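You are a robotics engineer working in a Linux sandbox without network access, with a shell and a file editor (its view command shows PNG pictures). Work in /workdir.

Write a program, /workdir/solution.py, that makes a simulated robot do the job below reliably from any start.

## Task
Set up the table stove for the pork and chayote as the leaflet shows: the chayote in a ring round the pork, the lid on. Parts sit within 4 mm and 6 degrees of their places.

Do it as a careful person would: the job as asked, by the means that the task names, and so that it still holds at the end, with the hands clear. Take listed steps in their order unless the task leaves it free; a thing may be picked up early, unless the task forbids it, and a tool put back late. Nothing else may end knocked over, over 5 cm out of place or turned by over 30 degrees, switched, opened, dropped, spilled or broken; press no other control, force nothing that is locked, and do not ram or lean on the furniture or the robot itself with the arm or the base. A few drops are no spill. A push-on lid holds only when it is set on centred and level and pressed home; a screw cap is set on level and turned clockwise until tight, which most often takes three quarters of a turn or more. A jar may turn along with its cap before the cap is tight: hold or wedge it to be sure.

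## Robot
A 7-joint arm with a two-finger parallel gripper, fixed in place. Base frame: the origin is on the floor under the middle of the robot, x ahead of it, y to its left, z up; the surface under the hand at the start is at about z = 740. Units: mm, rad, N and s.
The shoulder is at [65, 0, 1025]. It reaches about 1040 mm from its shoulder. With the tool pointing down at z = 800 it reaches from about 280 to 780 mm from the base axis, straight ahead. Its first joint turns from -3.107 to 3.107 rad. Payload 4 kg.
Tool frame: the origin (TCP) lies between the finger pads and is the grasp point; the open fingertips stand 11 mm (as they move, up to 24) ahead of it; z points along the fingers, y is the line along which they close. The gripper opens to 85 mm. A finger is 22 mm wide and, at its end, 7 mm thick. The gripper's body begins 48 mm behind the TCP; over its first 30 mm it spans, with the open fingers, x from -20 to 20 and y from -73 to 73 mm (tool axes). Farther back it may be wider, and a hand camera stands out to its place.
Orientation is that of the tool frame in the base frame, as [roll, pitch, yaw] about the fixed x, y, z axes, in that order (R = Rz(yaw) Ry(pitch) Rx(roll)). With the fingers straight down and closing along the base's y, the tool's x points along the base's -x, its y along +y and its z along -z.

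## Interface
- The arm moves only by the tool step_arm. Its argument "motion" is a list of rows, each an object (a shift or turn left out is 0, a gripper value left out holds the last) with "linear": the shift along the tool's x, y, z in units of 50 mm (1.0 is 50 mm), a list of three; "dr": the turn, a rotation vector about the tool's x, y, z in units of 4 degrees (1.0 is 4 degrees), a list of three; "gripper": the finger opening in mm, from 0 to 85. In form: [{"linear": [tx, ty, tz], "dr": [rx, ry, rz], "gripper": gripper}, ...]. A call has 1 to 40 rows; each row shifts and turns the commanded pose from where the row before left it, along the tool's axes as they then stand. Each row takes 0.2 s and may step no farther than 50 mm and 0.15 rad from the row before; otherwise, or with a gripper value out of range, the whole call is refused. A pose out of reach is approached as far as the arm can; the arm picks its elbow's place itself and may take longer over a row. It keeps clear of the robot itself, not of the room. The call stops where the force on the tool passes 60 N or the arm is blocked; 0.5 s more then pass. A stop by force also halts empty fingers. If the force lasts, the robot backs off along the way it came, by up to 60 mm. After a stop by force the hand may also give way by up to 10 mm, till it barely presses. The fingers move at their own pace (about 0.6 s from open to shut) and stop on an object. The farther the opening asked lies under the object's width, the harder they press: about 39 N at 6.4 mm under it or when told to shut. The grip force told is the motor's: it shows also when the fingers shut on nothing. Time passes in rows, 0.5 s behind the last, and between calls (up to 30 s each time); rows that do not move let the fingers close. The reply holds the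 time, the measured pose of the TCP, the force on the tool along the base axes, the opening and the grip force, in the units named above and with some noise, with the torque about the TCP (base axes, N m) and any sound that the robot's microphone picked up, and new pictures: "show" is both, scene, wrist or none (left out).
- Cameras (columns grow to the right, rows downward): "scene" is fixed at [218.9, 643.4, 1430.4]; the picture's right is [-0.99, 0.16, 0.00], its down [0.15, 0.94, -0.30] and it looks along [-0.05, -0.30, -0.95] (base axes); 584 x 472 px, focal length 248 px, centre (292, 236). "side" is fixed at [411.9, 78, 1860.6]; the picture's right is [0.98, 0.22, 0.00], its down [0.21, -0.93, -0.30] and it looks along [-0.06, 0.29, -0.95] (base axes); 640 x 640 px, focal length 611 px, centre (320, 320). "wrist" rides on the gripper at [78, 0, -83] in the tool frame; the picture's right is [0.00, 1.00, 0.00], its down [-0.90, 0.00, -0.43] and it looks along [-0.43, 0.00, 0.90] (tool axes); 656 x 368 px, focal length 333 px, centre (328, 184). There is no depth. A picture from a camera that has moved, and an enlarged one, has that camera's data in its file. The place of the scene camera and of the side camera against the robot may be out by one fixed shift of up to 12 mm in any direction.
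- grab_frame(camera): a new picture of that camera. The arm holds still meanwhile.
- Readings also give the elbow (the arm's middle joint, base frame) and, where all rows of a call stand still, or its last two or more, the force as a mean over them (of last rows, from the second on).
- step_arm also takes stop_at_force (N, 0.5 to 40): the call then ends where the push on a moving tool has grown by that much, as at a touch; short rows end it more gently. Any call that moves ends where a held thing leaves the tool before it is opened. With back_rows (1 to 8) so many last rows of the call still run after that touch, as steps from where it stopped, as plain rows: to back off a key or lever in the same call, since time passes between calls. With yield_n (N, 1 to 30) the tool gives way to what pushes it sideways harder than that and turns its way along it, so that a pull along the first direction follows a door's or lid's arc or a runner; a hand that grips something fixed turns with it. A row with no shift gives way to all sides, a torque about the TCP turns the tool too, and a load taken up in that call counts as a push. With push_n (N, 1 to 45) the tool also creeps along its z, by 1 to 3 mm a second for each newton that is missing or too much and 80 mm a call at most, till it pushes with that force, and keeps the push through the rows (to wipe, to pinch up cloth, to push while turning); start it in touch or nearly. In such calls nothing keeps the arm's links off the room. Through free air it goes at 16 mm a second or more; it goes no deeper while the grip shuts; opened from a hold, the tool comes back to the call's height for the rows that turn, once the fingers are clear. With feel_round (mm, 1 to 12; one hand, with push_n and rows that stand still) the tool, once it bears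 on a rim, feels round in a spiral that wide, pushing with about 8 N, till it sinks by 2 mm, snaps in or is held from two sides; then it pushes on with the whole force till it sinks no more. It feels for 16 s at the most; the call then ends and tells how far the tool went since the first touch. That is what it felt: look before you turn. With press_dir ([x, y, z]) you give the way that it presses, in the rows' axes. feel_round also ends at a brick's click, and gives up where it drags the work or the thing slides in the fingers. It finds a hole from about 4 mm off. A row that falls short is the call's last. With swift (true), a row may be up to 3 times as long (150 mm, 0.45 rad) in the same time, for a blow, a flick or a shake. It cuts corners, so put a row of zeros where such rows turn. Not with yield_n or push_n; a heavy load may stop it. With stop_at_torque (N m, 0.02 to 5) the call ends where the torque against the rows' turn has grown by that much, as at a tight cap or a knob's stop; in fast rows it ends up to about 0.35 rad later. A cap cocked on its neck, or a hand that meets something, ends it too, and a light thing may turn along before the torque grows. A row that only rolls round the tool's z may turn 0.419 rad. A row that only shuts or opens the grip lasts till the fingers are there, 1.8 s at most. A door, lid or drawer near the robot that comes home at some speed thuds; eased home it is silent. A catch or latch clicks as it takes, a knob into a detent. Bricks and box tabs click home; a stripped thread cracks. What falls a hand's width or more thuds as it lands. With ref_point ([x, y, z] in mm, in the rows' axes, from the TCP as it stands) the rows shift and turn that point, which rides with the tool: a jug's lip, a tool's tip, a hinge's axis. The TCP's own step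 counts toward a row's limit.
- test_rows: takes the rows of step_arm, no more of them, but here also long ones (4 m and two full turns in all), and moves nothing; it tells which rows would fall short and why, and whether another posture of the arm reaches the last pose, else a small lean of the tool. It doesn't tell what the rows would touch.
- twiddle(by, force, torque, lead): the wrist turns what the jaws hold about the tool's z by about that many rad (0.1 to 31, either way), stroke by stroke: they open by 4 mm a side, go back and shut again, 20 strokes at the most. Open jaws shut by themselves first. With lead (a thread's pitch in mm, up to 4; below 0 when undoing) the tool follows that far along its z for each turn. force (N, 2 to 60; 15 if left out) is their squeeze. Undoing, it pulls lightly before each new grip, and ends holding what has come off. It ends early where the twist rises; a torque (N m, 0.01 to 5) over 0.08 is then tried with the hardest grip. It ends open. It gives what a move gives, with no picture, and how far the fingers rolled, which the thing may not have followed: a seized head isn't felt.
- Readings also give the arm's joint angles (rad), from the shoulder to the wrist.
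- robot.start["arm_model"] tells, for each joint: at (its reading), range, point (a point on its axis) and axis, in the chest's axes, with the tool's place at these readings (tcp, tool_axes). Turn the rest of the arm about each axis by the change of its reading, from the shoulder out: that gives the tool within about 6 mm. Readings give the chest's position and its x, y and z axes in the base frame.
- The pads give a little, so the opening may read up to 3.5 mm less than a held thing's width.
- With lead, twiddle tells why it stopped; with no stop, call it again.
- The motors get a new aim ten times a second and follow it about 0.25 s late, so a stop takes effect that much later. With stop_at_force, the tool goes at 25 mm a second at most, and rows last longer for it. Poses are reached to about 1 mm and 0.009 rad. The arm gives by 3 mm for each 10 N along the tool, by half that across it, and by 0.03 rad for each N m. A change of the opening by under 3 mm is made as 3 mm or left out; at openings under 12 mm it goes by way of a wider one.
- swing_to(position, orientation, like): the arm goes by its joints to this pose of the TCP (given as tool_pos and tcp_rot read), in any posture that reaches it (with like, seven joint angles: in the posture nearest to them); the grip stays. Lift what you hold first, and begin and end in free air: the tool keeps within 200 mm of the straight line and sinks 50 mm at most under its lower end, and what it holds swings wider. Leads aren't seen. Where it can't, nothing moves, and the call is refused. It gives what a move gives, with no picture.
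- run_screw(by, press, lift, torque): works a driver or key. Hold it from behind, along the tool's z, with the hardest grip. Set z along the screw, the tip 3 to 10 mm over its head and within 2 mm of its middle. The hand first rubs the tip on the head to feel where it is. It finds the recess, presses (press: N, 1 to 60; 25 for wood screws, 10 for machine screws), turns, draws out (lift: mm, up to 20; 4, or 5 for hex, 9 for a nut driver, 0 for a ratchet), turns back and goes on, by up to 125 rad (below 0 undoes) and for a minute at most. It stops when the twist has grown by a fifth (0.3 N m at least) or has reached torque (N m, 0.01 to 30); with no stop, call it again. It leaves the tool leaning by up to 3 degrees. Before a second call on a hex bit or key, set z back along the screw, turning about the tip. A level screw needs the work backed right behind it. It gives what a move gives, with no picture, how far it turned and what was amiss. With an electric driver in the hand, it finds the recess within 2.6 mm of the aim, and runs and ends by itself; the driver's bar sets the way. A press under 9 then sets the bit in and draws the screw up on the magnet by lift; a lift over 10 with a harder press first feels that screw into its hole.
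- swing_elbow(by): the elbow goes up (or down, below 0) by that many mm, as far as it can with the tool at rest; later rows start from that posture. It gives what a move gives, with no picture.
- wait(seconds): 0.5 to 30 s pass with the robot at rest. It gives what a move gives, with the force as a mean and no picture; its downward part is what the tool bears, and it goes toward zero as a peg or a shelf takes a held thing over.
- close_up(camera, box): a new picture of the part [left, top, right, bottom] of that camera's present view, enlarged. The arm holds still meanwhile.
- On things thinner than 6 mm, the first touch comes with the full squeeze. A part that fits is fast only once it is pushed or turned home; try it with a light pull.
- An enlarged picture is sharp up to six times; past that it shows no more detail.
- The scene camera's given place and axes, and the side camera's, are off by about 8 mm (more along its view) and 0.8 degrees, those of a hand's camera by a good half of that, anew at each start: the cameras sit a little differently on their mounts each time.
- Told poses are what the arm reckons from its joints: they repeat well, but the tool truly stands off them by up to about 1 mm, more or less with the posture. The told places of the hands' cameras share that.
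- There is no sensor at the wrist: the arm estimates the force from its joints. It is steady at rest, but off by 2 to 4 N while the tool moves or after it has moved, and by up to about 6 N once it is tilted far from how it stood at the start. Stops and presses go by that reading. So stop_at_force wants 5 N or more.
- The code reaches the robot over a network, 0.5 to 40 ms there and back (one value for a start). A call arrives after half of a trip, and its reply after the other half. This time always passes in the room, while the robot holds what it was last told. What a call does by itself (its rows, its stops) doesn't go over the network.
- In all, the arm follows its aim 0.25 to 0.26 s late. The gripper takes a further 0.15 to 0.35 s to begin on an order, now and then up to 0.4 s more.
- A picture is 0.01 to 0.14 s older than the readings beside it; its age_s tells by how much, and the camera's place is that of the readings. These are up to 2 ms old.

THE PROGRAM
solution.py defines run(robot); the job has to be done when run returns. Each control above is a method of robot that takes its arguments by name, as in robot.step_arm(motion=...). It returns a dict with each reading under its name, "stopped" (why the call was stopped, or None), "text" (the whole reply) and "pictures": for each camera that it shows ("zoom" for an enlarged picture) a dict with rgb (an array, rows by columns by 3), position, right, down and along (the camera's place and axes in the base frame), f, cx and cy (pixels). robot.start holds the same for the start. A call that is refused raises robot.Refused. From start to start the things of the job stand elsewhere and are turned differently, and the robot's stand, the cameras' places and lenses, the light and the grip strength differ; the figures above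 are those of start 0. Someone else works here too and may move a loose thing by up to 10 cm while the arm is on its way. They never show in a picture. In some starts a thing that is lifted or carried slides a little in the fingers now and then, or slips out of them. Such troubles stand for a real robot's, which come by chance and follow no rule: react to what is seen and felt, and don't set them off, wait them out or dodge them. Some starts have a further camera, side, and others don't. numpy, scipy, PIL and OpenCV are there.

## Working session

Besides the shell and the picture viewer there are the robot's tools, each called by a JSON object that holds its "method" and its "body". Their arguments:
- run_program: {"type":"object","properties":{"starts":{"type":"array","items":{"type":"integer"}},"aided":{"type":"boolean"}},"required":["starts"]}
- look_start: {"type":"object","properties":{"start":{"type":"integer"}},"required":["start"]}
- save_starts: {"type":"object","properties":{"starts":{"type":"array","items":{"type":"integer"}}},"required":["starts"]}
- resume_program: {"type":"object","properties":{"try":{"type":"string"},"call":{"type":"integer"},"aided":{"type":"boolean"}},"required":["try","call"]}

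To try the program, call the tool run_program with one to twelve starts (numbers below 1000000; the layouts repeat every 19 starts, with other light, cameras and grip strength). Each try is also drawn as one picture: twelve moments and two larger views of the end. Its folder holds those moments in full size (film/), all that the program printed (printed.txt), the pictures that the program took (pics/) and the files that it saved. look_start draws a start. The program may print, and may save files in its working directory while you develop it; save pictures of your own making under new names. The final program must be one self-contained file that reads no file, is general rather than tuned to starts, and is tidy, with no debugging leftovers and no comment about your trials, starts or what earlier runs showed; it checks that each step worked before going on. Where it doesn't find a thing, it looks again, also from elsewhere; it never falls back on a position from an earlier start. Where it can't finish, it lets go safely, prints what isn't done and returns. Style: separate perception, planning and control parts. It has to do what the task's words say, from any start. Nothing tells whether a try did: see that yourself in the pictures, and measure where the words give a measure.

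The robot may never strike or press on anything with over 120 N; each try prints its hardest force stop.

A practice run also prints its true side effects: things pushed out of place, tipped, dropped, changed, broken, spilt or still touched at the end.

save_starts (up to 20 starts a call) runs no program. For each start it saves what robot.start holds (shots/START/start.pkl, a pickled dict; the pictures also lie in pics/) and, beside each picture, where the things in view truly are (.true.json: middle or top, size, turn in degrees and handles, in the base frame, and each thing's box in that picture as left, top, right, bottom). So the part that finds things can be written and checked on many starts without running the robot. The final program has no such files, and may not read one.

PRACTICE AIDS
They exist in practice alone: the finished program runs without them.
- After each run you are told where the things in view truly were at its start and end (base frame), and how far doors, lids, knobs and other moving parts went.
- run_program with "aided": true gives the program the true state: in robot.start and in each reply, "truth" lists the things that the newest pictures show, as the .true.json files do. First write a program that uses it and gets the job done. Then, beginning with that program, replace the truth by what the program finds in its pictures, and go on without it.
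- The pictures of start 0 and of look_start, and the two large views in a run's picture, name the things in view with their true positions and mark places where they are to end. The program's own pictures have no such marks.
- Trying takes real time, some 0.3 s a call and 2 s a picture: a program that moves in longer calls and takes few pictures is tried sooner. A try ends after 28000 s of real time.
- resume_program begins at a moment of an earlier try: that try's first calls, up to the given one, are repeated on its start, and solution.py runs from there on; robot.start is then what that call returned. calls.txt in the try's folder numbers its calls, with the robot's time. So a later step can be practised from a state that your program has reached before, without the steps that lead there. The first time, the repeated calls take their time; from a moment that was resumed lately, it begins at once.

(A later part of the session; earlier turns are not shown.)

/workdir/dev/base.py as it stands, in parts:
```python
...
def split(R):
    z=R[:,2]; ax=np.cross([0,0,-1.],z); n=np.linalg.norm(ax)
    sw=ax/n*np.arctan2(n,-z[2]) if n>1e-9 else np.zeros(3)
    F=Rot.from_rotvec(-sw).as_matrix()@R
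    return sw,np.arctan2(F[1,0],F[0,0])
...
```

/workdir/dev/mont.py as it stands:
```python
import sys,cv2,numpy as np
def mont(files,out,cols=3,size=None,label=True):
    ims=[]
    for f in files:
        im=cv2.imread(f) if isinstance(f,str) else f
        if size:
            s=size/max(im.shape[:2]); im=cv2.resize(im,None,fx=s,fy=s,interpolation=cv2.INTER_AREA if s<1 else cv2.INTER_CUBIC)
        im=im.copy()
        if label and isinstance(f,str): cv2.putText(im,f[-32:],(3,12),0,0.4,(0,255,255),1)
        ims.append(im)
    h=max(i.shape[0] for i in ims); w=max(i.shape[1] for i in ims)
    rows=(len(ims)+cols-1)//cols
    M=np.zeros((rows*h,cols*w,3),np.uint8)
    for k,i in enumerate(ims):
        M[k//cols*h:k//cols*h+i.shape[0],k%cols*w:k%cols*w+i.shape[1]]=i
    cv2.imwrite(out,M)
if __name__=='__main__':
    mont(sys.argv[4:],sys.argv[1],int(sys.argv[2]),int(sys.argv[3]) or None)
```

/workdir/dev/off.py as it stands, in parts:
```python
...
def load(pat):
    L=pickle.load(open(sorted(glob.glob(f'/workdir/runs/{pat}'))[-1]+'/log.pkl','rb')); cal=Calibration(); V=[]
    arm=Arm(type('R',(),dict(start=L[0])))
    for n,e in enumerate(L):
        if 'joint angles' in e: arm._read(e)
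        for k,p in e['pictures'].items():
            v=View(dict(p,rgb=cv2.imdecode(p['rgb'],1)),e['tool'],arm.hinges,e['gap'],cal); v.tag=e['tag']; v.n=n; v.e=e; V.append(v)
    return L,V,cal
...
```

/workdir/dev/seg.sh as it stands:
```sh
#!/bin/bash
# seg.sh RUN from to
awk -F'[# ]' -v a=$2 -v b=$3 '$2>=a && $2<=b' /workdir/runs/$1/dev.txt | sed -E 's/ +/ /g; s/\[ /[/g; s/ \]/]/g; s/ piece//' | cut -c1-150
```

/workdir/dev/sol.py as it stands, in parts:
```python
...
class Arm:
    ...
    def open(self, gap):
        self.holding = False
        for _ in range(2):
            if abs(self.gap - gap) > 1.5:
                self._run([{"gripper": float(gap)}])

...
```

{"method": "run_program", "body": {"starts": [76,77,78,79,80,81,82,83,84,85,90,92], "aided": true}}

```text
start 76: the program ran to its end; ended at 1336 s after 621 calls; force stops 0; side effects: none; picture: runs/020_start76/film.png
truly, at the start (base frame, mm): table stove middle [347.0, 575.0, 784.0], turned -40.0 degrees; gas cartridge middle [48.0, 615.0, 783.0], turned -45.0 degrees; cartridge cover middle [572.0, 73.0, 777.0], turned -29.0 degrees; stove pan support middle [434.0, 199.0, 771.0], turned 28.0 degrees; brass burner head middle [684.0, 215.0, 758.0], turned 13.0 degrees; small deep pan middle [26.0, 804.0, 781.0], turned -45.0 degrees; raw chayote piece middle [149.0, 562.0, 764.0], turned -48.0 degrees; raw chayote piece middle [95.0, 488.0, 764.0], turned 53.0 degrees; raw chayote piece middle [175.0, 499.0, 764.0], turned 37.0 degrees; raw chayote piece middle [130.0, 453.0, 764.0], turned 45.0 degrees; raw chayote piece middle [209.0, 464.0, 764.0], turned 53.0 degrees; raw chayote piece middle [164.0, 419.0, 764.0], turned 37.0 degrees; raw chayote piece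 middle [244.0, 429.0, 764.0], turned 45.0 degrees; raw chayote piece middle [339.0, 334.0, 762.0], turned -40.0 degrees; pork collar piece middle [276.0, 382.0, 759.0], turned 80.0 degrees; pork collar piece middle [225.0, 333.0, 759.0], turned 152.0 degrees
truly, at the end (base frame, mm): table stove middle [347.0, 575.0, 784.0], turned -40.0 degrees; gas cartridge middle [425.0, 519.0, 785.0], turned -40.0 degrees; cartridge cover middle [423.0, 521.0, 806.0], turned -40.0 degrees; stove pan support middle [314.0, 613.0, 831.0], turned 50.0 degrees; brass burner head middle [314.0, 613.0, 828.0], turned 48.0 degrees; small deep pan middle [246.0, 614.0, 883.0], turned -91.0 degrees; raw chayote piece middle [356.0, 665.0, 871.0], turned 138.0 degrees; raw chayote piece middle [307.0, 680.0, 871.0], turned -176.0 degrees; raw chayote piece middle [270.0, 562.0, 871.0], turned -42.0 degrees; raw chayote piece middle [380.0, 619.0, 871.0], turned 93.0 degrees; raw chayote piece middle [320.0, 546.0, 871.0], turned 5.0 degrees; raw chayote piece middle [262.0, 656.0, 871.0], turned -133.0 degrees; raw chayote piece middle [365.0, 569.0, 871.0], turned 50.0 degrees; raw chayote piece middle [247.0, 608.0, 871.0], turned -87.0 degrees; pork collar piece middle [331.0, 635.0, 866.0], turned 139.0 degrees; pork collar piece middle [322.0, 588.0, 866.0], turned 19.0 degrees

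start 77: the program ran to its end; ended at 1222 s after 583 calls; force stops 0; side effects: none; picture: runs/020_start77/film.png
truly, at the start (base frame, mm): table stove middle [544.0, 230.0, 784.0], turned -89.0 degrees; gas cartridge middle [352.0, 468.0, 783.0], turned -90.0 degrees; cartridge cover middle [418.0, -306.0, 782.0], turned 101.0 degrees; stove pan support middle [361.0, -65.0, 771.0], turned -90.0 degrees; brass burner head middle [609.0, -289.0, 758.0], turned -19.0 degrees; small deep pan middle [470.0, 616.0, 781.0], turned -90.0 degrees; raw chayote piece middle [376.0, 328.0, 764.0], turned 0.0 degrees; raw chayote piece middle [312.0, 328.0, 764.0], turned 8.0 degrees; raw chayote piece middle [376.0, 279.0, 764.0], turned -8.0 degrees; raw chayote piece middle [312.0, 279.0, 764.0], turned 0.0 degrees; raw chayote piece middle [376.0, 230.0, 764.0], turned 8.0 degrees; raw chayote piece middle [312.0, 230.0, 764.0], turned -8.0 degrees; raw chayote piece middle [376.0, 181.0, 764.0], turned 0.0 degrees; raw chayote piece middle [312.0, 181.0, 764.0], turned 8.0 degrees; pork collar piece middle [307.0, 78.0, 759.0], turned 46.0 degrees; pork collar piece middle [312.0, 132.0, 759.0], turned 0.0 degrees
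truly, at the end (base frame, mm): table stove middle [544.0, 230.0, 784.0], turned -89.0 degrees; gas cartridge middle [553.0, 135.0, 785.0], turned -89.0 degrees; cartridge cover middle [552.0, 136.0, 806.0], turned -90.0 degrees; stove pan support middle [551.0, 280.0, 831.0], turned 0.0 degrees; brass burner head middle [551.0, 280.0, 828.0], turned 12.0 degrees; small deep pan middle [506.0, 331.0, 883.0], turned -139.0 degrees; raw chayote piece middle [503.0, 328.0, 871.0], turned -138.0 degrees; raw chayote piece middle [597.0, 328.0, 871.0], turned 134.0 degrees; raw chayote piece middle [504.0, 233.0, 871.0], turned -47.0 degrees; raw chayote piece middle [599.0, 233.0, 871.0], turned 44.0 degrees; raw chayote piece middle [483.0, 278.0, 871.0], turned -91.0 degrees; raw chayote piece middle [549.0, 346.0, 871.0], turned 180.0 degrees; raw chayote piece middle [620.0, 280.0, 871.0], turned 91.0 degrees; raw chayote piece middle [553.0, 214.0, 871.0], turned -1.0 degrees; pork collar piece middle [538.0, 257.0, 866.0], turned -30.0 degrees; pork collar piece middle [578.0, 281.0, 866.0], turned 90.0 degrees

start 78: the program ran to its end; ended at 1713 s after 700 calls; force stops 0; side effects: none; picture: runs/020_start78/film.png
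truly, at the start (base frame, mm): table stove middle [434.0, 568.0, 784.0], turned -42.0 degrees; gas cartridge middle [90.0, 608.0, 783.0], turned -44.0 degrees; cartridge cover middle [709.0, 124.0, 782.0], turned -45.0 degrees; stove pan support middle [434.0, 216.0, 771.0], turned -45.0 degrees; brass burner head middle [809.0, 286.0, 758.0], turned -32.0 degrees; small deep pan middle [66.0, 797.0, 781.0], turned -44.0 degrees; raw chayote piece middle [211.0, 533.0, 764.0], turned 45.0 degrees; raw chayote piece middle [315.0, 276.0, 761.0], turned -16.0 degrees; raw chayote piece middle [246.0, 499.0, 764.0], turned 37.0 degrees; raw chayote piece middle [200.0, 453.0, 764.0], turned 45.0 degrees; raw chayote piece middle [167.0, 498.0, 764.0], turned -34.0 degrees; raw chayote piece middle [235.0, 419.0, 764.0], turned 37.0 degrees; raw chayote piece middle [351.0, 461.0, 760.0], turned -134.0 degrees; raw chayote piece middle [269.0, 384.0, 764.0], turned 53.0 degrees; pork collar piece middle [349.0, 394.0, 759.0], turned 37.0 degrees; pork collar piece middle [304.0, 349.0, 759.0], turned 45.0 degrees
truly, at the end (base frame, mm): table stove middle [434.0, 568.0, 784.0], turned -42.0 degrees; gas cartridge middle [510.0, 509.0, 785.0], turned -42.0 degrees; cartridge cover middle [508.0, 510.0, 806.0], turned -42.0 degrees; stove pan support middle [402.0, 608.0, 831.0], turned 48.0 degrees; brass burner head middle [402.0, 607.0, 828.0], turned 15.0 degrees; small deep pan middle [335.0, 610.0, 883.0], turned -92.0 degrees; raw chayote piece middle [406.0, 540.0, 871.0], turned 2.0 degrees; raw chayote piece middle [356.0, 558.0, 871.0], turned -43.0 degrees; raw chayote piece middle [334.0, 604.0, 871.0], turned -87.0 degrees; raw chayote piece middle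 [469.0, 611.0, 871.0], turned 93.0 degrees; raw chayote piece middle [398.0, 673.0, 871.0], turned -180.0 degrees; raw chayote piece middle [352.0, 651.0, 871.0], turned -134.0 degrees; raw chayote piece middle [448.0, 658.0, 871.0], turned 140.0 degrees; raw chayote piece middle [452.0, 562.0, 871.0], turned 45.0 degrees; pork collar piece middle [411.0, 582.0, 866.0], turned 17.0 degrees; pork collar piece middle [421.0, 629.0, 866.0], turned 138.0 degrees

start 79: the program ran to its end; ended at 1288 s after 579 calls; force stops 0; side effects: none; picture: runs/020_start79/film.png
truly, at the start (base frame, mm): table stove middle [568.0, 111.0, 784.0], turned -90.0 degrees; gas cartridge middle [361.0, 369.0, 783.0], turned -86.0 degrees; cartridge cover middle [451.0, -411.0, 779.0], turned -174.0 degrees; stove pan support middle [355.0, -161.0, 771.0], turned -89.0 degrees; brass burner head middle [587.0, -409.0, 756.0], turned 59.0 degrees; small deep pan middle [469.0, 525.0, 781.0], turned -86.0 degrees; raw chayote piece middle [360.0, 232.0, 764.0], turned 1.0 degrees; raw chayote piece middle [296.0, 231.0, 764.0], turned 9.0 degrees; raw chayote piece middle [382.0, 164.0, 764.0], turned 94.0 degrees; raw chayote piece middle [297.0, 182.0, 764.0], turned 2.0 degrees; raw chayote piece middle [370.0, -51.0, 764.0], turned -170.0 degrees; raw chayote piece middle [298.0, 133.0, 764.0], turned -6.0 degrees; raw chayote piece middle [364.0, 86.0, 764.0], turned 2.0 degrees; raw chayote piece middle [300.0, 84.0, 764.0], turned 9.0 degrees; pork collar piece middle [364.0, 37.0, 759.0], turned -7.0 degrees; pork collar piece middle [300.0, 35.0, 759.0], turned 2.0 degrees
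truly, at the end (base frame, mm): table stove middle [568.0, 111.0, 784.0], turned -90.0 degrees; gas cartridge middle [575.0, 16.0, 785.0], turned -90.0 degrees; cartridge cover middle [576.0, 17.0, 806.0], turned -90.0 degrees; stove pan support middle [576.0, 161.0, 831.0], turned -1.0 degrees; brass burner head middle [576.0, 162.0, 828.0], turned 152.0 degrees; small deep pan middle [533.0, 213.0, 883.0], turned -141.0 degrees; raw chayote piece middle [529.0, 209.0, 871.0], turned -138.0 degrees; raw chayote piece middle [623.0, 208.0, 871.0], turned 132.0 degrees; raw chayote piece middle [623.0, 113.0, 871.0], turned 42.0 degrees; raw chayote piece middle [577.0, 228.0, 871.0], turned 177.0 degrees; raw chayote piece middle [645.0, 161.0, 871.0], turned 88.0 degrees; raw chayote piece middle [576.0, 93.0, 871.0], turned -2.0 degrees; raw chayote piece middle [510.0, 160.0, 871.0], turned -92.0 degrees; raw chayote piece middle [529.0, 113.0, 871.0], turned -48.0 degrees; pork collar piece middle [603.0, 160.0, 866.0], turned 89.0 degrees; pork collar piece middle [561.0, 137.0, 866.0], turned -32.0 degrees

start 80: the program ran to its end; ended at 1483 s after 590 calls; force stops 0; side effects: none; picture: runs/020_start80/film.png
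truly, at the start (base frame, mm): table stove middle [350.0, 491.0, 784.0], turned -44.0 degrees; gas cartridge middle [161.0, 588.0, 783.0], turned -49.0 degrees; cartridge cover middle [554.0, 52.0, 782.0], turned -45.0 degrees; stove pan support middle [392.0, 141.0, 771.0], turned 78.0 degrees; brass burner head middle [788.0, 213.0, 758.0], turned -85.0 degrees; small deep pan middle [26.0, 733.0, 781.0], turned -45.0 degrees; raw chayote piece middle [140.0, 462.0, 764.0], turned 45.0 degrees; raw chayote piece middle [95.0, 417.0, 764.0], turned 53.0 degrees; raw chayote piece middle [175.0, 428.0, 764.0], turned 37.0 degrees; raw chayote piece middle [130.0, 383.0, 764.0], turned 45.0 degrees; raw chayote piece middle [209.0, 393.0, 764.0], turned 53.0 degrees; raw chayote piece middle [256.0, 226.0, 764.0], turned 102.0 degrees; raw chayote piece middle [244.0, 359.0, 764.0], turned 45.0 degrees; raw chayote piece middle [158.0, 318.0, 764.0], turned -135.0 degrees; pork collar piece middle [278.0, 324.0, 759.0], turned 37.0 degrees; pork collar piece middle [222.0, 302.0, 759.0], turned 157.0 degrees
truly, at the end (base frame, mm): table stove middle [350.0, 491.0, 784.0], turned -44.0 degrees; gas cartridge middle [426.0, 429.0, 785.0], turned -44.0 degrees; cartridge cover middle [423.0, 432.0, 806.0], turned -44.0 degrees; stove pan support middle [320.0, 531.0, 831.0], turned 135.0 degrees; brass burner head middle [319.0, 531.0, 828.0], turned -53.0 degrees; small deep pan middle [252.0, 535.0, 883.0], turned -94.0 degrees; raw chayote piece middle [272.0, 482.0, 871.0], turned -45.0 degrees; raw chayote piece middle [270.0, 577.0, 871.0], turned -135.0 degrees; raw chayote piece middle [253.0, 530.0, 871.0], turned -90.0 degrees; raw chayote piece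 middle [368.0, 485.0, 871.0], turned 46.0 degrees; raw chayote piece middle [321.0, 465.0, 871.0], turned 2.0 degrees; raw chayote piece middle [366.0, 582.0, 871.0], turned 135.0 degrees; raw chayote piece middle [389.0, 532.0, 871.0], turned 91.0 degrees; raw chayote piece middle [318.0, 598.0, 871.0], turned -180.0 degrees; pork collar piece middle [339.0, 550.0, 866.0], turned 136.0 degrees; pork collar piece middle [326.0, 505.0, 866.0], turned 15.0 degrees

start 81: the program ran to its end; ended at 1340 s after 600 calls; force stops 0; side effects: none; picture: runs/020_start81/film.png
truly, at the start (base frame, mm): table stove middle [317.0, 553.0, 784.0], turned -42.0 degrees; gas cartridge middle [174.0, 714.0, 783.0], turned -48.0 degrees; cartridge cover middle [554.0, 64.0, 782.0], turned -53.0 degrees; stove pan support middle [374.0, 158.0, 771.0], turned -10.0 degrees; brass burner head middle [673.0, 153.0, 756.0], turned 112.0 degrees; small deep pan middle [-10.0, 768.0, 781.0], turned -45.0 degrees; raw chayote piece middle [105.0, 498.0, 764.0], turned 45.0 degrees; raw chayote piece middle [60.0, 452.0, 764.0], turned 53.0 degrees; raw chayote piece middle [140.0, 463.0, 764.0], turned 37.0 degrees; raw chayote piece middle [94.0, 418.0, 764.0], turned 45.0 degrees; raw chayote piece middle [174.0, 429.0, 764.0], turned 53.0 degrees; raw chayote piece middle [129.0, 383.0, 764.0], turned 37.0 degrees; raw chayote piece middle [209.0, 394.0, 764.0], turned 45.0 degrees; raw chayote piece middle [163.0, 349.0, 764.0], turned 53.0 degrees; pork collar piece middle [322.0, 343.0, 753.0], turned 134.0 degrees; pork collar piece middle [274.0, 312.0, 759.0], turned -116.0 degrees
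truly, at the end (base frame, mm): table stove middle [317.0, 553.0, 784.0], turned -42.0 degrees; gas cartridge middle [392.0, 494.0, 785.0], turned -42.0 degrees; cartridge cover middle [391.0, 496.0, 806.0], turned -42.0 degrees; stove pan support middle [285.0, 592.0, 831.0], turned 48.0 degrees; brass burner head middle [285.0, 592.0, 828.0], turned -150.0 degrees; small deep pan middle [217.0, 596.0, 883.0], turned -93.0 degrees; raw chayote piece middle [281.0, 660.0, 871.0], turned -180.0 degrees; raw chayote piece middle [351.0, 597.0, 871.0], turned 92.0 degrees; raw chayote piece middle [236.0, 637.0, 871.0], turned -133.0 degrees; raw chayote piece middle [335.0, 547.0, 871.0], turned 46.0 degrees; raw chayote piece middle [240.0, 542.0, 871.0], turned -45.0 degrees; raw chayote piece middle [218.0, 589.0, 871.0], turned -89.0 degrees; raw chayote piece middle [288.0, 525.0, 871.0], turned 3.0 degrees; raw chayote piece middle [330.0, 643.0, 871.0], turned 138.0 degrees; pork collar piece middle [259.0, 599.0, 866.0], turned -103.0 degrees; pork collar piece middle [303.0, 612.0, 866.0], turned 137.0 degrees

start 82: the program ran to its end; ended at 1265 s after 586 calls; force stops 0; side effects: none; picture: runs/020_start82/film.png
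truly, at the start (base frame, mm): table stove middle [372.0, 494.0, 784.0], turned -43.0 degrees; gas cartridge middle [28.0, 543.0, 783.0], turned -43.0 degrees; cartridge cover middle [556.0, 18.0, 782.0], turned -48.0 degrees; stove pan support middle [417.0, 149.0, 771.0], turned -48.0 degrees; brass burner head middle [735.0, 173.0, 758.0], turned -116.0 degrees; small deep pan middle [1.0, 731.0, 781.0], turned -43.0 degrees; raw chayote piece middle [138.0, 458.0, 764.0], turned 46.0 degrees; raw chayote piece middle [68.0, 408.0, 764.0], turned -116.0 degrees; raw chayote piece middle [174.0, 425.0, 764.0], turned 38.0 degrees; raw chayote piece middle [129.0, 378.0, 764.0], turned 46.0 degrees; raw chayote piece middle [209.0, 391.0, 764.0], turned 54.0 degrees; raw chayote piece middle [165.0, 345.0, 764.0], turned 38.0 degrees; raw chayote piece middle [244.0, 357.0, 764.0], turned 47.0 degrees; raw chayote piece middle [208.0, 256.0, 764.0], turned 180.0 degrees; pork collar piece middle [279.0, 323.0, 759.0], turned 38.0 degrees; pork collar piece middle [342.0, 292.0, 759.0], turned -42.0 degrees
truly, at the end (base frame, mm): table stove middle [372.0, 494.0, 784.0], turned -43.0 degrees; gas cartridge middle [446.0, 433.0, 785.0], turned -43.0 degrees; cartridge cover middle [446.0, 435.0, 806.0], turned -43.0 degrees; stove pan support middle [341.0, 534.0, 831.0], turned 46.0 degrees; brass burner head middle [341.0, 532.0, 828.0], turned -55.0 degrees; small deep pan middle [274.0, 538.0, 883.0], turned -93.0 degrees; raw chayote piece middle [295.0, 485.0, 871.0], turned -42.0 degrees; raw chayote piece middle [339.0, 600.0, 871.0], turned -180.0 degrees; raw chayote piece middle [344.0, 467.0, 871.0], turned 0.0 degrees; raw chayote piece middle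 [409.0, 536.0, 871.0], turned 90.0 degrees; raw chayote piece middle [273.0, 532.0, 871.0], turned -88.0 degrees; raw chayote piece middle [293.0, 580.0, 871.0], turned -135.0 degrees; raw chayote piece middle [388.0, 583.0, 871.0], turned 137.0 degrees; raw chayote piece middle [391.0, 488.0, 871.0], turned 45.0 degrees; pork collar piece middle [360.0, 552.0, 866.0], turned 136.0 degrees; pork collar piece middle [315.0, 540.0, 866.0], turned -104.0 degrees

start 83: the program ran to its end; ended at 1292 s after 611 calls; force stops 0; side effects: none; picture: runs/020_start83/film.png
truly, at the start (base frame, mm): table stove middle [457.0, 526.0, 784.0], turned -50.0 degrees; gas cartridge middle [136.0, 578.0, 783.0], turned -44.0 degrees; cartridge cover middle [673.0, 4.0, 780.0], turned -143.0 degrees; stove pan support middle [504.0, 163.0, 771.0], turned -53.0 degrees; brass burner head middle [820.0, 163.0, 758.0], turned 158.0 degrees; small deep pan middle [111.0, 767.0, 781.0], turned -44.0 degrees; raw chayote piece middle [247.0, 498.0, 764.0], turned 45.0 degrees; raw chayote piece middle [201.0, 452.0, 764.0], turned 53.0 degrees; raw chayote piece middle [281.0, 463.0, 764.0], turned 37.0 degrees; raw chayote piece middle [236.0, 418.0, 764.0], turned 45.0 degrees; raw chayote piece middle [315.0, 429.0, 764.0], turned 53.0 degrees; raw chayote piece middle [270.0, 383.0, 764.0], turned 37.0 degrees; raw chayote piece middle [350.0, 394.0, 764.0], turned 45.0 degrees; raw chayote piece middle [355.0, 255.0, 764.0], turned 0.0 degrees; pork collar piece middle [385.0, 359.0, 759.0], turned 37.0 degrees; pork collar piece middle [297.0, 298.0, 754.0], turned 134.0 degrees
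truly, at the end (base frame, mm): table stove middle [457.0, 526.0, 784.0], turned -50.0 degrees; gas cartridge middle [524.0, 458.0, 785.0], turned -50.0 degrees; cartridge cover middle [523.0, 460.0, 806.0], turned -50.0 degrees; stove pan support middle [430.0, 569.0, 831.0], turned 40.0 degrees; brass burner head middle [430.0, 569.0, 828.0], turned -176.0 degrees; small deep pan middle [364.0, 580.0, 883.0], turned -99.0 degrees; raw chayote piece middle [380.0, 526.0, 871.0], turned -51.0 degrees; raw chayote piece middle [435.0, 636.0, 871.0], turned 174.0 degrees; raw chayote piece middle [474.0, 519.0, 871.0], turned 41.0 degrees; raw chayote piece middle [498.0, 565.0, 871.0], turned 83.0 degrees; raw chayote piece middle [425.0, 502.0, 871.0], turned -5.0 degrees; raw chayote piece middle [388.0, 621.0, 871.0], turned -141.0 degrees; raw chayote piece middle [363.0, 575.0, 871.0], turned -95.0 degrees; raw chayote piece middle [481.0, 614.0, 871.0], turned 128.0 degrees; pork collar piece middle [450.0, 588.0, 866.0], turned 131.0 degrees; pork collar piece middle [436.0, 543.0, 866.0], turned 11.0 degrees

start 84: the program ran to its end; ended at 1282 s after 590 calls; force stops 0; side effects: none; picture: runs/020_start84/film.png
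truly, at the start (base frame, mm): table stove middle [430.0, 571.0, 784.0], turned -39.0 degrees; gas cartridge middle [210.0, 602.0, 773.0], turned -51.0 degrees; cartridge cover middle [620.0, 103.0, 782.0], turned -43.0 degrees; stove pan support middle [469.0, 220.0, 771.0], turned -43.0 degrees; brass burner head middle [810.0, 253.0, 758.0], turned 52.0 degrees; small deep pan middle [55.0, 814.0, 781.0], turned -45.0 degrees; raw chayote piece middle [217.0, 537.0, 764.0], turned 42.0 degrees; raw chayote piece middle [169.0, 494.0, 764.0], turned 50.0 degrees; raw chayote piece middle [249.0, 500.0, 764.0], turned 34.0 degrees; raw chayote piece middle [202.0, 457.0, 764.0], turned 42.0 degrees; raw chayote piece middle [282.0, 464.0, 764.0], turned 50.0 degrees; raw chayote piece middle [234.0, 421.0, 764.0], turned 34.0 degrees; raw chayote piece middle [314.0, 428.0, 764.0], turned 42.0 degrees; raw chayote piece middle [267.0, 385.0, 764.0], turned 49.0 degrees; pork collar piece middle [347.0, 391.0, 759.0], turned 34.0 degrees; pork collar piece middle [336.0, 304.0, 759.0], turned -98.0 degrees
truly, at the end (base frame, mm): table stove middle [430.0, 571.0, 784.0], turned -39.0 degrees; gas cartridge middle [510.0, 516.0, 785.0], turned 141.0 degrees; cartridge cover middle [507.0, 518.0, 806.0], turned -39.0 degrees; stove pan support middle [397.0, 609.0, 831.0], turned 51.0 degrees; brass burner head middle [397.0, 608.0, 828.0], turned 103.0 degrees; small deep pan middle [330.0, 606.0, 883.0], turned -89.0 degrees; raw chayote piece middle [356.0, 554.0, 871.0], turned -43.0 degrees; raw chayote piece middle [439.0, 659.0, 871.0], turned 138.0 degrees; raw chayote piece middle [404.0, 539.0, 871.0], turned 6.0 degrees; raw chayote piece middle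 [389.0, 672.0, 871.0], turned -176.0 degrees; raw chayote piece middle [329.0, 600.0, 871.0], turned -84.0 degrees; raw chayote piece middle [463.0, 614.0, 871.0], turned 97.0 degrees; raw chayote piece middle [449.0, 565.0, 871.0], turned 50.0 degrees; raw chayote piece middle [345.0, 649.0, 871.0], turned -131.0 degrees; pork collar piece middle [414.0, 629.0, 866.0], turned 141.0 degrees; pork collar piece middle [407.0, 582.0, 866.0], turned 21.0 degrees

start 85: the program ran to its end; ended at 1314 s after 616 calls; force stops 0; side effects: none; picture: runs/020_start85/film.png
truly, at the start (base frame, mm): table stove middle [352.0, 582.0, 784.0], turned -43.0 degrees; gas cartridge middle [30.0, 614.0, 783.0], turned -44.0 degrees; cartridge cover middle [548.0, 101.0, 782.0], turned -46.0 degrees; stove pan support middle [399.0, 201.0, 771.0], turned -124.0 degrees; brass burner head middle [731.0, 278.0, 758.0], turned -14.0 degrees; small deep pan middle [6.0, 803.0, 781.0], turned -44.0 degrees; raw chayote piece middle [140.0, 533.0, 764.0], turned 45.0 degrees; raw chayote piece middle [107.0, 448.0, 764.0], turned -94.0 degrees; raw chayote piece middle [175.0, 499.0, 764.0], turned 37.0 degrees; raw chayote piece middle [278.0, 302.0, 764.0], turned -111.0 degrees; raw chayote piece middle [209.0, 464.0, 764.0], turned 53.0 degrees; raw chayote piece middle [164.0, 419.0, 764.0], turned 37.0 degrees; raw chayote piece middle [244.0, 429.0, 764.0], turned 45.0 degrees; raw chayote piece middle [199.0, 384.0, 764.0], turned 53.0 degrees; pork collar piece middle [278.0, 394.0, 759.0], turned 37.0 degrees; pork collar piece middle [222.0, 333.0, 759.0], turned -117.0 degrees
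truly, at the end (base frame, mm): table stove middle [352.0, 582.0, 784.0], turned -43.0 degrees; gas cartridge middle [426.0, 521.0, 785.0], turned -43.0 degrees; cartridge cover middle [425.0, 523.0, 806.0], turned -43.0 degrees; stove pan support middle [321.0, 621.0, 831.0], turned -43.0 degrees; brass burner head middle [321.0, 621.0, 828.0], turned 18.0 degrees; small deep pan middle [253.0, 627.0, 883.0], turned -93.0 degrees; raw chayote piece middle [272.0, 669.0, 871.0], turned -136.0 degrees; raw chayote piece middle [318.0, 689.0, 871.0], turned 180.0 degrees; raw chayote piece middle [255.0, 620.0, 871.0], turned -90.0 degrees; raw chayote piece middle [366.0, 671.0, 871.0], turned 135.0 degrees; raw chayote piece middle [274.0, 573.0, 871.0], turned -43.0 degrees; raw chayote piece middle [387.0, 624.0, 871.0], turned 90.0 degrees; raw chayote piece middle [323.0, 555.0, 871.0], turned 2.0 degrees; raw chayote piece middle [369.0, 576.0, 871.0], turned 44.0 degrees; pork collar piece middle [328.0, 596.0, 866.0], turned 16.0 degrees; pork collar piece middle [295.0, 628.0, 866.0], turned -104.0 degrees

start 90: the simulator could not run this start; take another

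start 92: the program ran to its end; ended at 1320 s after 610 calls; force stops 0; side effects: none; picture: runs/020_start92/film.png
truly, at the start (base frame, mm): table stove middle [571.0, 251.0, 784.0], turned -90.0 degrees; gas cartridge middle [358.0, 524.0, 783.0], turned -91.0 degrees; cartridge cover middle [399.0, -245.0, 782.0], turned -92.0 degrees; stove pan support middle [291.0, -29.0, 771.0], turned -96.0 degrees; brass burner head middle [564.0, -245.0, 758.0], turned -10.0 degrees; small deep pan middle [637.0, 640.0, 781.0], turned 79.0 degrees; raw chayote piece middle [381.0, 374.0, 764.0], turned 3.0 degrees; raw chayote piece middle [318.0, 381.0, 764.0], turned -161.0 degrees; raw chayote piece middle [384.0, 325.0, 764.0], turned -5.0 degrees; raw chayote piece middle [320.0, 322.0, 764.0], turned 3.0 degrees; raw chayote piece middle [386.0, 276.0, 764.0], turned 11.0 degrees; raw chayote piece middle [322.0, 273.0, 764.0], turned -5.0 degrees; raw chayote piece middle [389.0, 228.0, 764.0], turned 3.0 degrees; raw chayote piece middle [332.0, 183.0, 764.0], turned -85.0 degrees; pork collar piece middle [391.0, 179.0, 759.0], turned -5.0 degrees; pork collar piece middle [310.0, 124.0, 759.0], turned 61.0 degrees
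truly, at the end (base frame, mm): table stove middle [571.0, 251.0, 784.0], turned -90.0 degrees; gas cartridge middle [579.0, 155.0, 785.0], turned -89.0 degrees; cartridge cover middle [579.0, 158.0, 806.0], turned -90.0 degrees; stove pan support middle [579.0, 301.0, 831.0], turned 90.0 degrees; small deep pan middle [535.0, 352.0, 883.0], turned -140.0 degrees; raw chayote piece middle [531.0, 347.0, 871.0], turned -137.0 degrees; raw chayote piece middle [625.0, 349.0, 871.0], turned 134.0 degrees; raw chayote piece middle [531.0, 253.0, 871.0], turned -46.0 degrees; raw chayote piece middle [578.0, 367.0, 871.0], turned 179.0 degrees; raw chayote piece middle [512.0, 299.0, 871.0], turned -91.0 degrees; raw chayote piece middle [579.0, 234.0, 871.0], turned -2.0 degrees; raw chayote piece middle [647.0, 301.0, 871.0], turned 90.0 degrees; raw chayote piece middle [627.0, 253.0, 871.0], turned 44.0 degrees; pork collar piece middle [606.0, 300.0, 866.0], turned 89.0 degrees; pork collar piece middle [565.0, 325.0, 866.0], turned -151.0 degrees; pork collar piece middle [565.0, 276.0, 866.0], turned -30.0 degrees
```

```bash
cd /workdir/dev; python rep.py 020; ./seg.sh 020_start84 80 130; python - <<'E'
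import pickle
L=pickle.load(open('/workdir/runs/020_start84/log.pkl','rb')); last=None
for n,e in enumerate(L[:170]):
    for t in e.get('truth') or []:
        if t['name']=='gas cartridge' and t!=last: print(n,t); last=t
L=pickle.load(open('/workdir/runs/020_start92/log.pkl','rb')); last=None
for n,e in enumerate(L):
    for t in e.get('truth') or []:
        if t['name']=='brass burner head':
            k=n
            if t!=last: print(n,t); last=t
print(k,len(L))
E
```

```text
== 020_start76
cart:1.7/0.1 cove:0.8/0.0 supp:0.8/0.3 head:0.5/0.0 pan:1.1/0.2 chay:1.7/1.8 1.4/1.3 1.5/0.9 1.3/1.8 0.7/0.9 0.5/1.0 0.5/0.6 0.8/2.8 pork:0.7/0.7 0.9/0.5 0.7/0.7 lid:1.9/0.0
#236 !! staged True chayote piece [434. 199.6 763.4] y119.9 t0.1
#619 END t 1336.1 cpu 249 pics 202
   TRUE worst: idge 1.3/0 over 0.7/0 port 0.9/0 head 0.9/0 pan 0.4/1 yote 1.9/3 pork 1.9/1 | reach events 2
== 020_start77
cart:0.9/0.1 cove:0.9/0.5 supp:0.8/0.1 head:0.5/0.0 pan:0.5/0.0 chay:1.3/0.8 1.7/1.7 1.3/2.2 2.0/0.2 2.0/1.5 1.0/4.0 1.6/2.8 0.7/0.9 pork:0.6/0.4 0.6/0.7 0.9/0.5 lid:1.1/0.0
#143 !! glimpse none
#143 !! transfer raised Moved() None None None
#151 !! inspect LOST pan support [7] [361.3 -64.9 749.3] y0.1 t0.0 ERR [ 0.2 92.5 -0.7] yaw -0.0 tilt 0/0
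#151 !! search pan support [361.3 -64.9 749.3]
#583 END t 1221.9 cpu 284 pics 203
   TRUE worst: idge 1.6/0 over 0.9/1 port 0.9/1 head 0.9/0 pan 0.2/0 yote 2.5/4 pork 1.1/1 | reach events 0
== 020_start78
cart:1.5/0.2 cove:0.6/0.4 supp:1.4/0.1 head:0.5/0.0 pan:1.2/0.1 chay:2.4/3.8 0.8/3.0 2.2/1.9 2.9/0.4 1.5/0.0 1.0/1.4 1.7/2.2 1.4/0.7 2.7/1.8 1.7/0.2 1.6/0.2 pork:1.9/0.6 0.5/0.9 1.0/0.4 lid:1.9/0.6
#229 !! staged True chayote piece [433.2 217.6 764.3] y29.8 t0.2
#700 END t 1713.1 cpu 279 pics 226
   TRUE worst: idge 1.0/0 over 0.7/0 port 1.4/0 head 0.6/0 pan 1.4/0 yote 1.7/3 pork 2.7/1 | reach events 0
== 020_start79
cart:0.8/0.1 cove:0.9/0.1 supp:0.7/0.3 head:0.4/0.0 pan:1.4/0.6 chay:1.1/1.2 1.5/1.5 1.7/2.0 0.6/1.8 1.0/0.6 0.7/2.1 1.5/0.8 2.1/1.3 pork:0.3/0.6 0.6/1.2 0.7/0.7 lid:0.8/0.0
#579 END t 1288.1 cpu 281 pics 193
   TRUE worst: idge 1.4/0 over 1.1/0 port 1.0/1 head 1.4/0 pan 0.7/1 yote 2.9/3 pork 1.4/2 | reach events 0
== 020_start80
cart:1.9/0.0 cove:0.8/0.3 supp:1.0/0.5 head:0.1/0.0 pan:0.7/0.3 chay:2.1/0.1 0.5/0.0 1.1/1.0 0.5/1.2 1.4/0.5 1.5/1.3 1.8/1.0 0.7/1.0 pork:0.6/0.3 0.4/1.5 0.3/0.6 lid:1.0/0.0
#586 END t 1483.2 cpu 268 pics 189
   TRUE worst: idge 2.8/0 over 1.3/0 port 1.1/1 head 0.3/0 pan 0.6/0 yote 2.5/1 pork 1.4/1 | reach events 9
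== 020_start81
cart:0.7/0.1 cove:0.4/0.2 supp:0.6/0.2 head:0.9/0.0 pan:1.8/0.2 chay:0.5/0.7 0.4/1.9 2.3/1.1 1.7/0.2 0.7/0.8 1.4/0.5 0.2/1.1 0.7/1.7 pork:0.3/0.8 0.7/0.8 1.7/0.1 lid:1.6/0.5
#597 END t 1340.3 cpu 259 pics 187
   TRUE worst: idge 0.9/0 over 0.4/0 port 0.6/0 head 0.6/0 pan 0.8/1 yote 2.1/3 pork 1.9/1 | reach events 7
== 020_start82
cart:0.9/0.0 cove:1.0/0.2 supp:1.1/0.5 head:1.3/0.0 pan:1.6/0.3 chay:0.6/0.3 1.2/1.1 0.1/0.5 1.4/0.2 0.8/1.7 0.8/2.4 1.3/0.5 1.1/1.3 pork:0.8/0.1 0.5/0.6 0.6/0.0 lid:1.2/0.0
#579 END t 1265.3 cpu 265 pics 189
   TRUE worst: idge 0.3/0 over 0.9/0 port 1.1/1 head 1.5/0 pan 1.7/0 yote 2.4/2 pork 1.7/1 | reach events 8
== 020_start83
cart:0.6/0.0 cove:0.5/0.0 supp:0.2/0.1 head:0.5/0.0 pan:1.8/0.8 chay:1.5/2.4 1.9/0.8 1.0/2.2 1.3/1.5 0.8/0.9 0.6/0.8 0.6/0.0 0.8/0.4 pork:1.0/0.4 1.0/0.2 0.8/0.4 lid:1.2/0.6
#155 !! glimpse none
#155 !! transfer raised Moved() None None None
#164 !! inspect LOST pan support [7] [504. 163.6 749.2] y37.1 t0.0 ERR [-40.6 -6.4 -0.8] yaw 1.0 tilt 0/0
#164 !! search pan support [504. 163.6 749.2]
#611 END t 1292.0 cpu 268 pics 203
   TRUE worst: idge 1.8/0 over 1.2/0 port 0.3/0 head 0.3/0 pan 0.8/1 yote 2.1/2 pork 2.1/1 | reach events 1
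== 020_start84
cart:1.4/0.2 cove:1.3/0.0 supp:1.2/0.3 head:0.8/0.0 pan:2.0/0.2 chay:1.1/2.7 2.3/0.9 1.4/2.5 0.7/0.9 0.9/0.2 0.5/1.0 0.7/0.9 1.8/3.3 pork:1.1/0.2 0.8/1.6 0.6/0.1 lid:0.9/0.0
#588 END t 1281.9 cpu 277 pics 193
   TRUE worst: idge 1.8/180 over 0.4/0 port 1.8/0 head 1.5/0 pan 2.1/0 yote 3.3/4 pork 1.9/0 | reach events 2
== 020_start85
cart:0.8/0.4 cove:0.8/0.4 supp:0.4/0.3 head:0.6/0.0 pan:1.2/0.4 chay:1.6/1.4 1.0/0.7 1.6/1.8 1.3/2.0 1.4/2.0 2.5/0.7 0.5/6.0 0.6/0.5 0.6/0.6 pork:0.7/0.7 0.5/1.1 0.7/0.8 lid:0.6/0.0
#615 END t 1313.9 cpu 262 pics 199
   TRUE worst: idge 0.3/0 over 0.4/0 port 0.8/0 head 0.8/0 pan 2.3/0 yote 2.7/3 pork 1.3/1 | reach events 2
== 020_start90


#84 inspect gas cartridge [87] [209.1 602.4 772.] y129.1 t0.0 ERR [-0. 0.2 -1.] yaw -180.0 tilt 0/135
#84 TRANSFER gas cartridge cost 5.0/0.3 w 66.6 open 85 lean 3/3 reach 626/701 [0.8 12. 14.8] 55.0
#87 glance gas car 0.91 [-0.5 0.1 1.4 0.2 0. -0.]
#89 glance gas car 0.93 [-0.3 0.1 1.1 0. -0. -0.]
#90 close 0.0 -> 65.1 31.9
#94 glance gas car 0.93 [-0. 0.5 1. 0.1 -0. -0.1]
#94 put change [0.6 -0. -0.4 -0. -0.2 0.1] hold ERR [0.5 -0.5 0.6] yaw -179.8 tilt 0/135
#97 set_down [1.2 0.4 0.1] 65.1 31.5 [-0.6, -0.1, 1.1]
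#108 stands stove 0.74 [0.2 0.2 0. -0. -0. 0.]
#108 inspect gas cartridge [88] [509.2 516. 784.5] y-39.3 t0.0 ERR [-0.1 -0.6 -0.5] yaw 179.6 tilt 0/135
#108 => misfit 1.4 0.2 [0.3 1.3 -0.4] ERR [-0.1 -0.6 -0.5] yaw 179.6 tilt 0/135 [88] 
#114 inspect cartridge cover [80] [619.9 103.6 749.7] y-43.1 t0.0 ERR [0. -0.2 -0.3] yaw -0.1 tilt 0/0
#114 TRANSFER cartridge cover cost 0.9/0.0 w 14.0 open 38 lean 0/0 reach 592/698 [19. 0. 77.2] 55.0
#118 glance cartrid 0.96 [-0.2 -0. 0.5 0.1 0. -0.1]
#120 glance cartrid 0.94 [-0.4 -0.7 0.3 0.3 0.5 -0.3]
#121 close 0.0 -> 14.1 31.8
#124 glance cartrid 0.92 [-1.5 -0.6 -0. 0.2 0.8 -0.7]
#124 put change [0.9 0. 0.4 0.1 0. 0.1] hold ERR [0.1 -0.6 -0.7] yaw 0.0 tilt 0/0
#127 set_down [-0.2 0.4 -0.] 14.1 32.0 [-0.8, -0.9, 0.7]
0 {'name': 'gas cartridge', 'centre': [210.0, 602.0, 773.0], 'size': [66.0, 131.0, 66.0], 'yaw': -51.0, 'tilt': 135, 'foot_top_z': [726.0, 819.0]}
90 {'name': 'gas cartridge', 'centre': [209.0, 602.0, 773.0], 'size': [66.0, 131.0, 66.0], 'yaw': -51.0, 'tilt': 135, 'foot_top_z': [726.0, 819.0]}
91 {'name': 'gas cartridge', 'centre': [208.0, 603.0, 828.0], 'size': [66.0, 131.0, 66.0], 'yaw': -51.0, 'tilt': 135, 'foot_top_z': [781.0, 874.0]}
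92 {'name': 'gas cartridge', 'centre': [510.0, 514.0, 886.0], 'size': [66.0, 131.0, 66.0], 'yaw': 141.0, 'tilt': 135, 'foot_top_z': [839.0, 933.0]}
93 {'name': 'gas cartridge', 'centre': [510.0, 513.0, 838.0], 'size': [66.0, 131.0, 66.0], 'yaw': 141.0, 'tilt': 135, 'foot_top_z': [791.0, 885.0]}
95 {'name': 'gas cartridge', 'centre': [509.0, 516.0, 806.0], 'size': [66.0, 131.0, 66.0], 'yaw': 141.0, 'tilt': 135, 'foot_top_z': [759.0, 853.0]}
96 {'name': 'gas cartridge', 'centre': [509.0, 515.0, 785.0], 'size': [66.0, 131.0, 66.0], 'yaw': 141.0, 'tilt': 135, 'foot_top_z': [738.0, 831.0]}
97 {'name': 'gas cartridge', 'centre': [510.0, 516.0, 785.0], 'size': [66.0, 131.0, 66.0], 'yaw': 141.0, 'tilt': 135, 'foot_top_z': [738.0, 831.0]}
0 {'name': 'brass burner head', 'centre': [564.0, -245.0, 758.0], 'size': [55.0, 55.0, 16.0], 'yaw': -10.0, 'tilt': 0, 'foot_top_z': [750.0, 766.0]}
188 {'name': 'brass burner head', 'centre': [564.0, -245.0, 813.0], 'size': [55.0, 55.0, 16.0], 'yaw': -10.0, 'tilt': 0, 'foot_top_z': [805.0, 821.0]}
189 {'name': 'brass burner head', 'centre': [576.0, 300.0, 883.0], 'size': [55.0, 55.0, 16.0], 'yaw': 21.0, 'tilt': 0, 'foot_top_z': [875.0, 892.0]}
191 {'name': 'brass burner head', 'centre': [578.0, 301.0, 850.0], 'size': [55.0, 55.0, 16.0], 'yaw': 20.0, 'tilt': 0, 'foot_top_z': [842.0, 858.0]}
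192 {'name': 'brass burner head', 'centre': [578.0, 301.0, 828.0], 'size': [55.0, 55.0, 16.0], 'yaw': 20.0, 'tilt': 0, 'foot_top_z': [820.0, 836.0]}
609 610Traceback (most recent call last):
  File "/workdir/dev/rep.py", line 14, in <module>
    L=pickle.load(open(d+'/log.pkl','rb')); tr=[e['truth'] for e in L if e.get('truth') and e['truth'][0]['name']=='table stove']
                  ~~~~^^^^^^^^^^^^^^^^^^^
FileNotFoundError: [Errno 2] No such file or directory: '/workdir/runs/020_start90/log.pkl'
```

```bash
cd /workdir/dev; rm -rf ../runs/020_start90; python - <<'E'
from off import *
ims=[]
for run,ns in (('020_start84',(84,108)),('020_start77',None)):
    L,V,cal=load(run)
    if ns is None:
        ns=[int(l.split()[0][1:]) for l in open(f'/workdir/runs/{run}/dev.txt') if 'inspect gas' in l]
    for n in ns:
        vs=[v for v in V if v.n<=n][-3:]
        ims.append(np.hstack([v.rgb[:,100:560,::-1] for v in vs]))
cv2.imwrite('/tmp/cart.png',np.vstack(ims))
E
python bias.py 020 | tail -26
```

```text
020_start92 pan true [  0.7   0.4 -50. ] est [  0.7   0.6 -50.1] burner true [0. 0.]
   true mean (tang,in,yaw,sx,sy) [ 0.7  0.6 -1.1  0.6  0.8] sd [0.6 1.1 0.6 1.  0.8] | est [ 0.2  0.9 -1.3  0.   0.6] [0.4 0.9 0.9 0.9 0.7]
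true by place
 [[ 0.1 -0.1  0.5 -0.7  0.9 -0.7  0.8  0.4]
 [-1.   0.6 -0.2  1.1  0.4  1.1  0.9  1.2]
 [-0.9 -1.9 -1.3 -1.8 -1.5 -1.5 -0.8 -1.5]
 [-0.1  0.5 -0.2  1.1 -0.4  0.3 -0.1  0.4]
 [ 1.  -0.4  0.5  0.7  0.9  1.2  1.2  1.2]] 
sd
 [[1.1 0.6 0.8 1.  0.6 0.8 0.6 1.2]
 [0.9 1.  0.9 0.7 0.7 0.7 0.9 0.7]
 [1.4 0.8 1.1 0.8 1.2 1.3 1.3 1.3]
 [1.1 0.9 1.  0.7 0.7 0.8 0.9 1.2]
 [0.9 0.7 0.7 1.  0.6 0.7 0.7 0.7]]
est by place
 [[ 0.2  0.2  0.4 -0.4  0.4 -0.5  0.3  0.2]
 [-0.1  1.1  0.6  1.2  1.   0.9  1.   1.2]
 [-0.4 -1.1 -0.8 -1.1 -1.3 -0.8 -0.1 -0.7]
 [-0.2  0.6 -0.8  1.2 -1.   0.3 -0.5  0.2]
 [ 0.1 -0.9 -0.2  0.4  0.4  1.   1.   1.2]] 
sd
 [[1.  0.6 0.9 0.8 0.5 0.5 0.4 1. ]
 [1.  1.  0.9 0.4 0.6 0.8 0.8 0.6]
 [1.5 1.1 1.2 0.6 1.3 1.3 1.2 1.3]
 [1.  0.9 1.1 0.4 0.6 0.7 0.7 1. ]
 [1.  0.7 0.7 0.8 0.5 0.6 0.6 0.6]]
```

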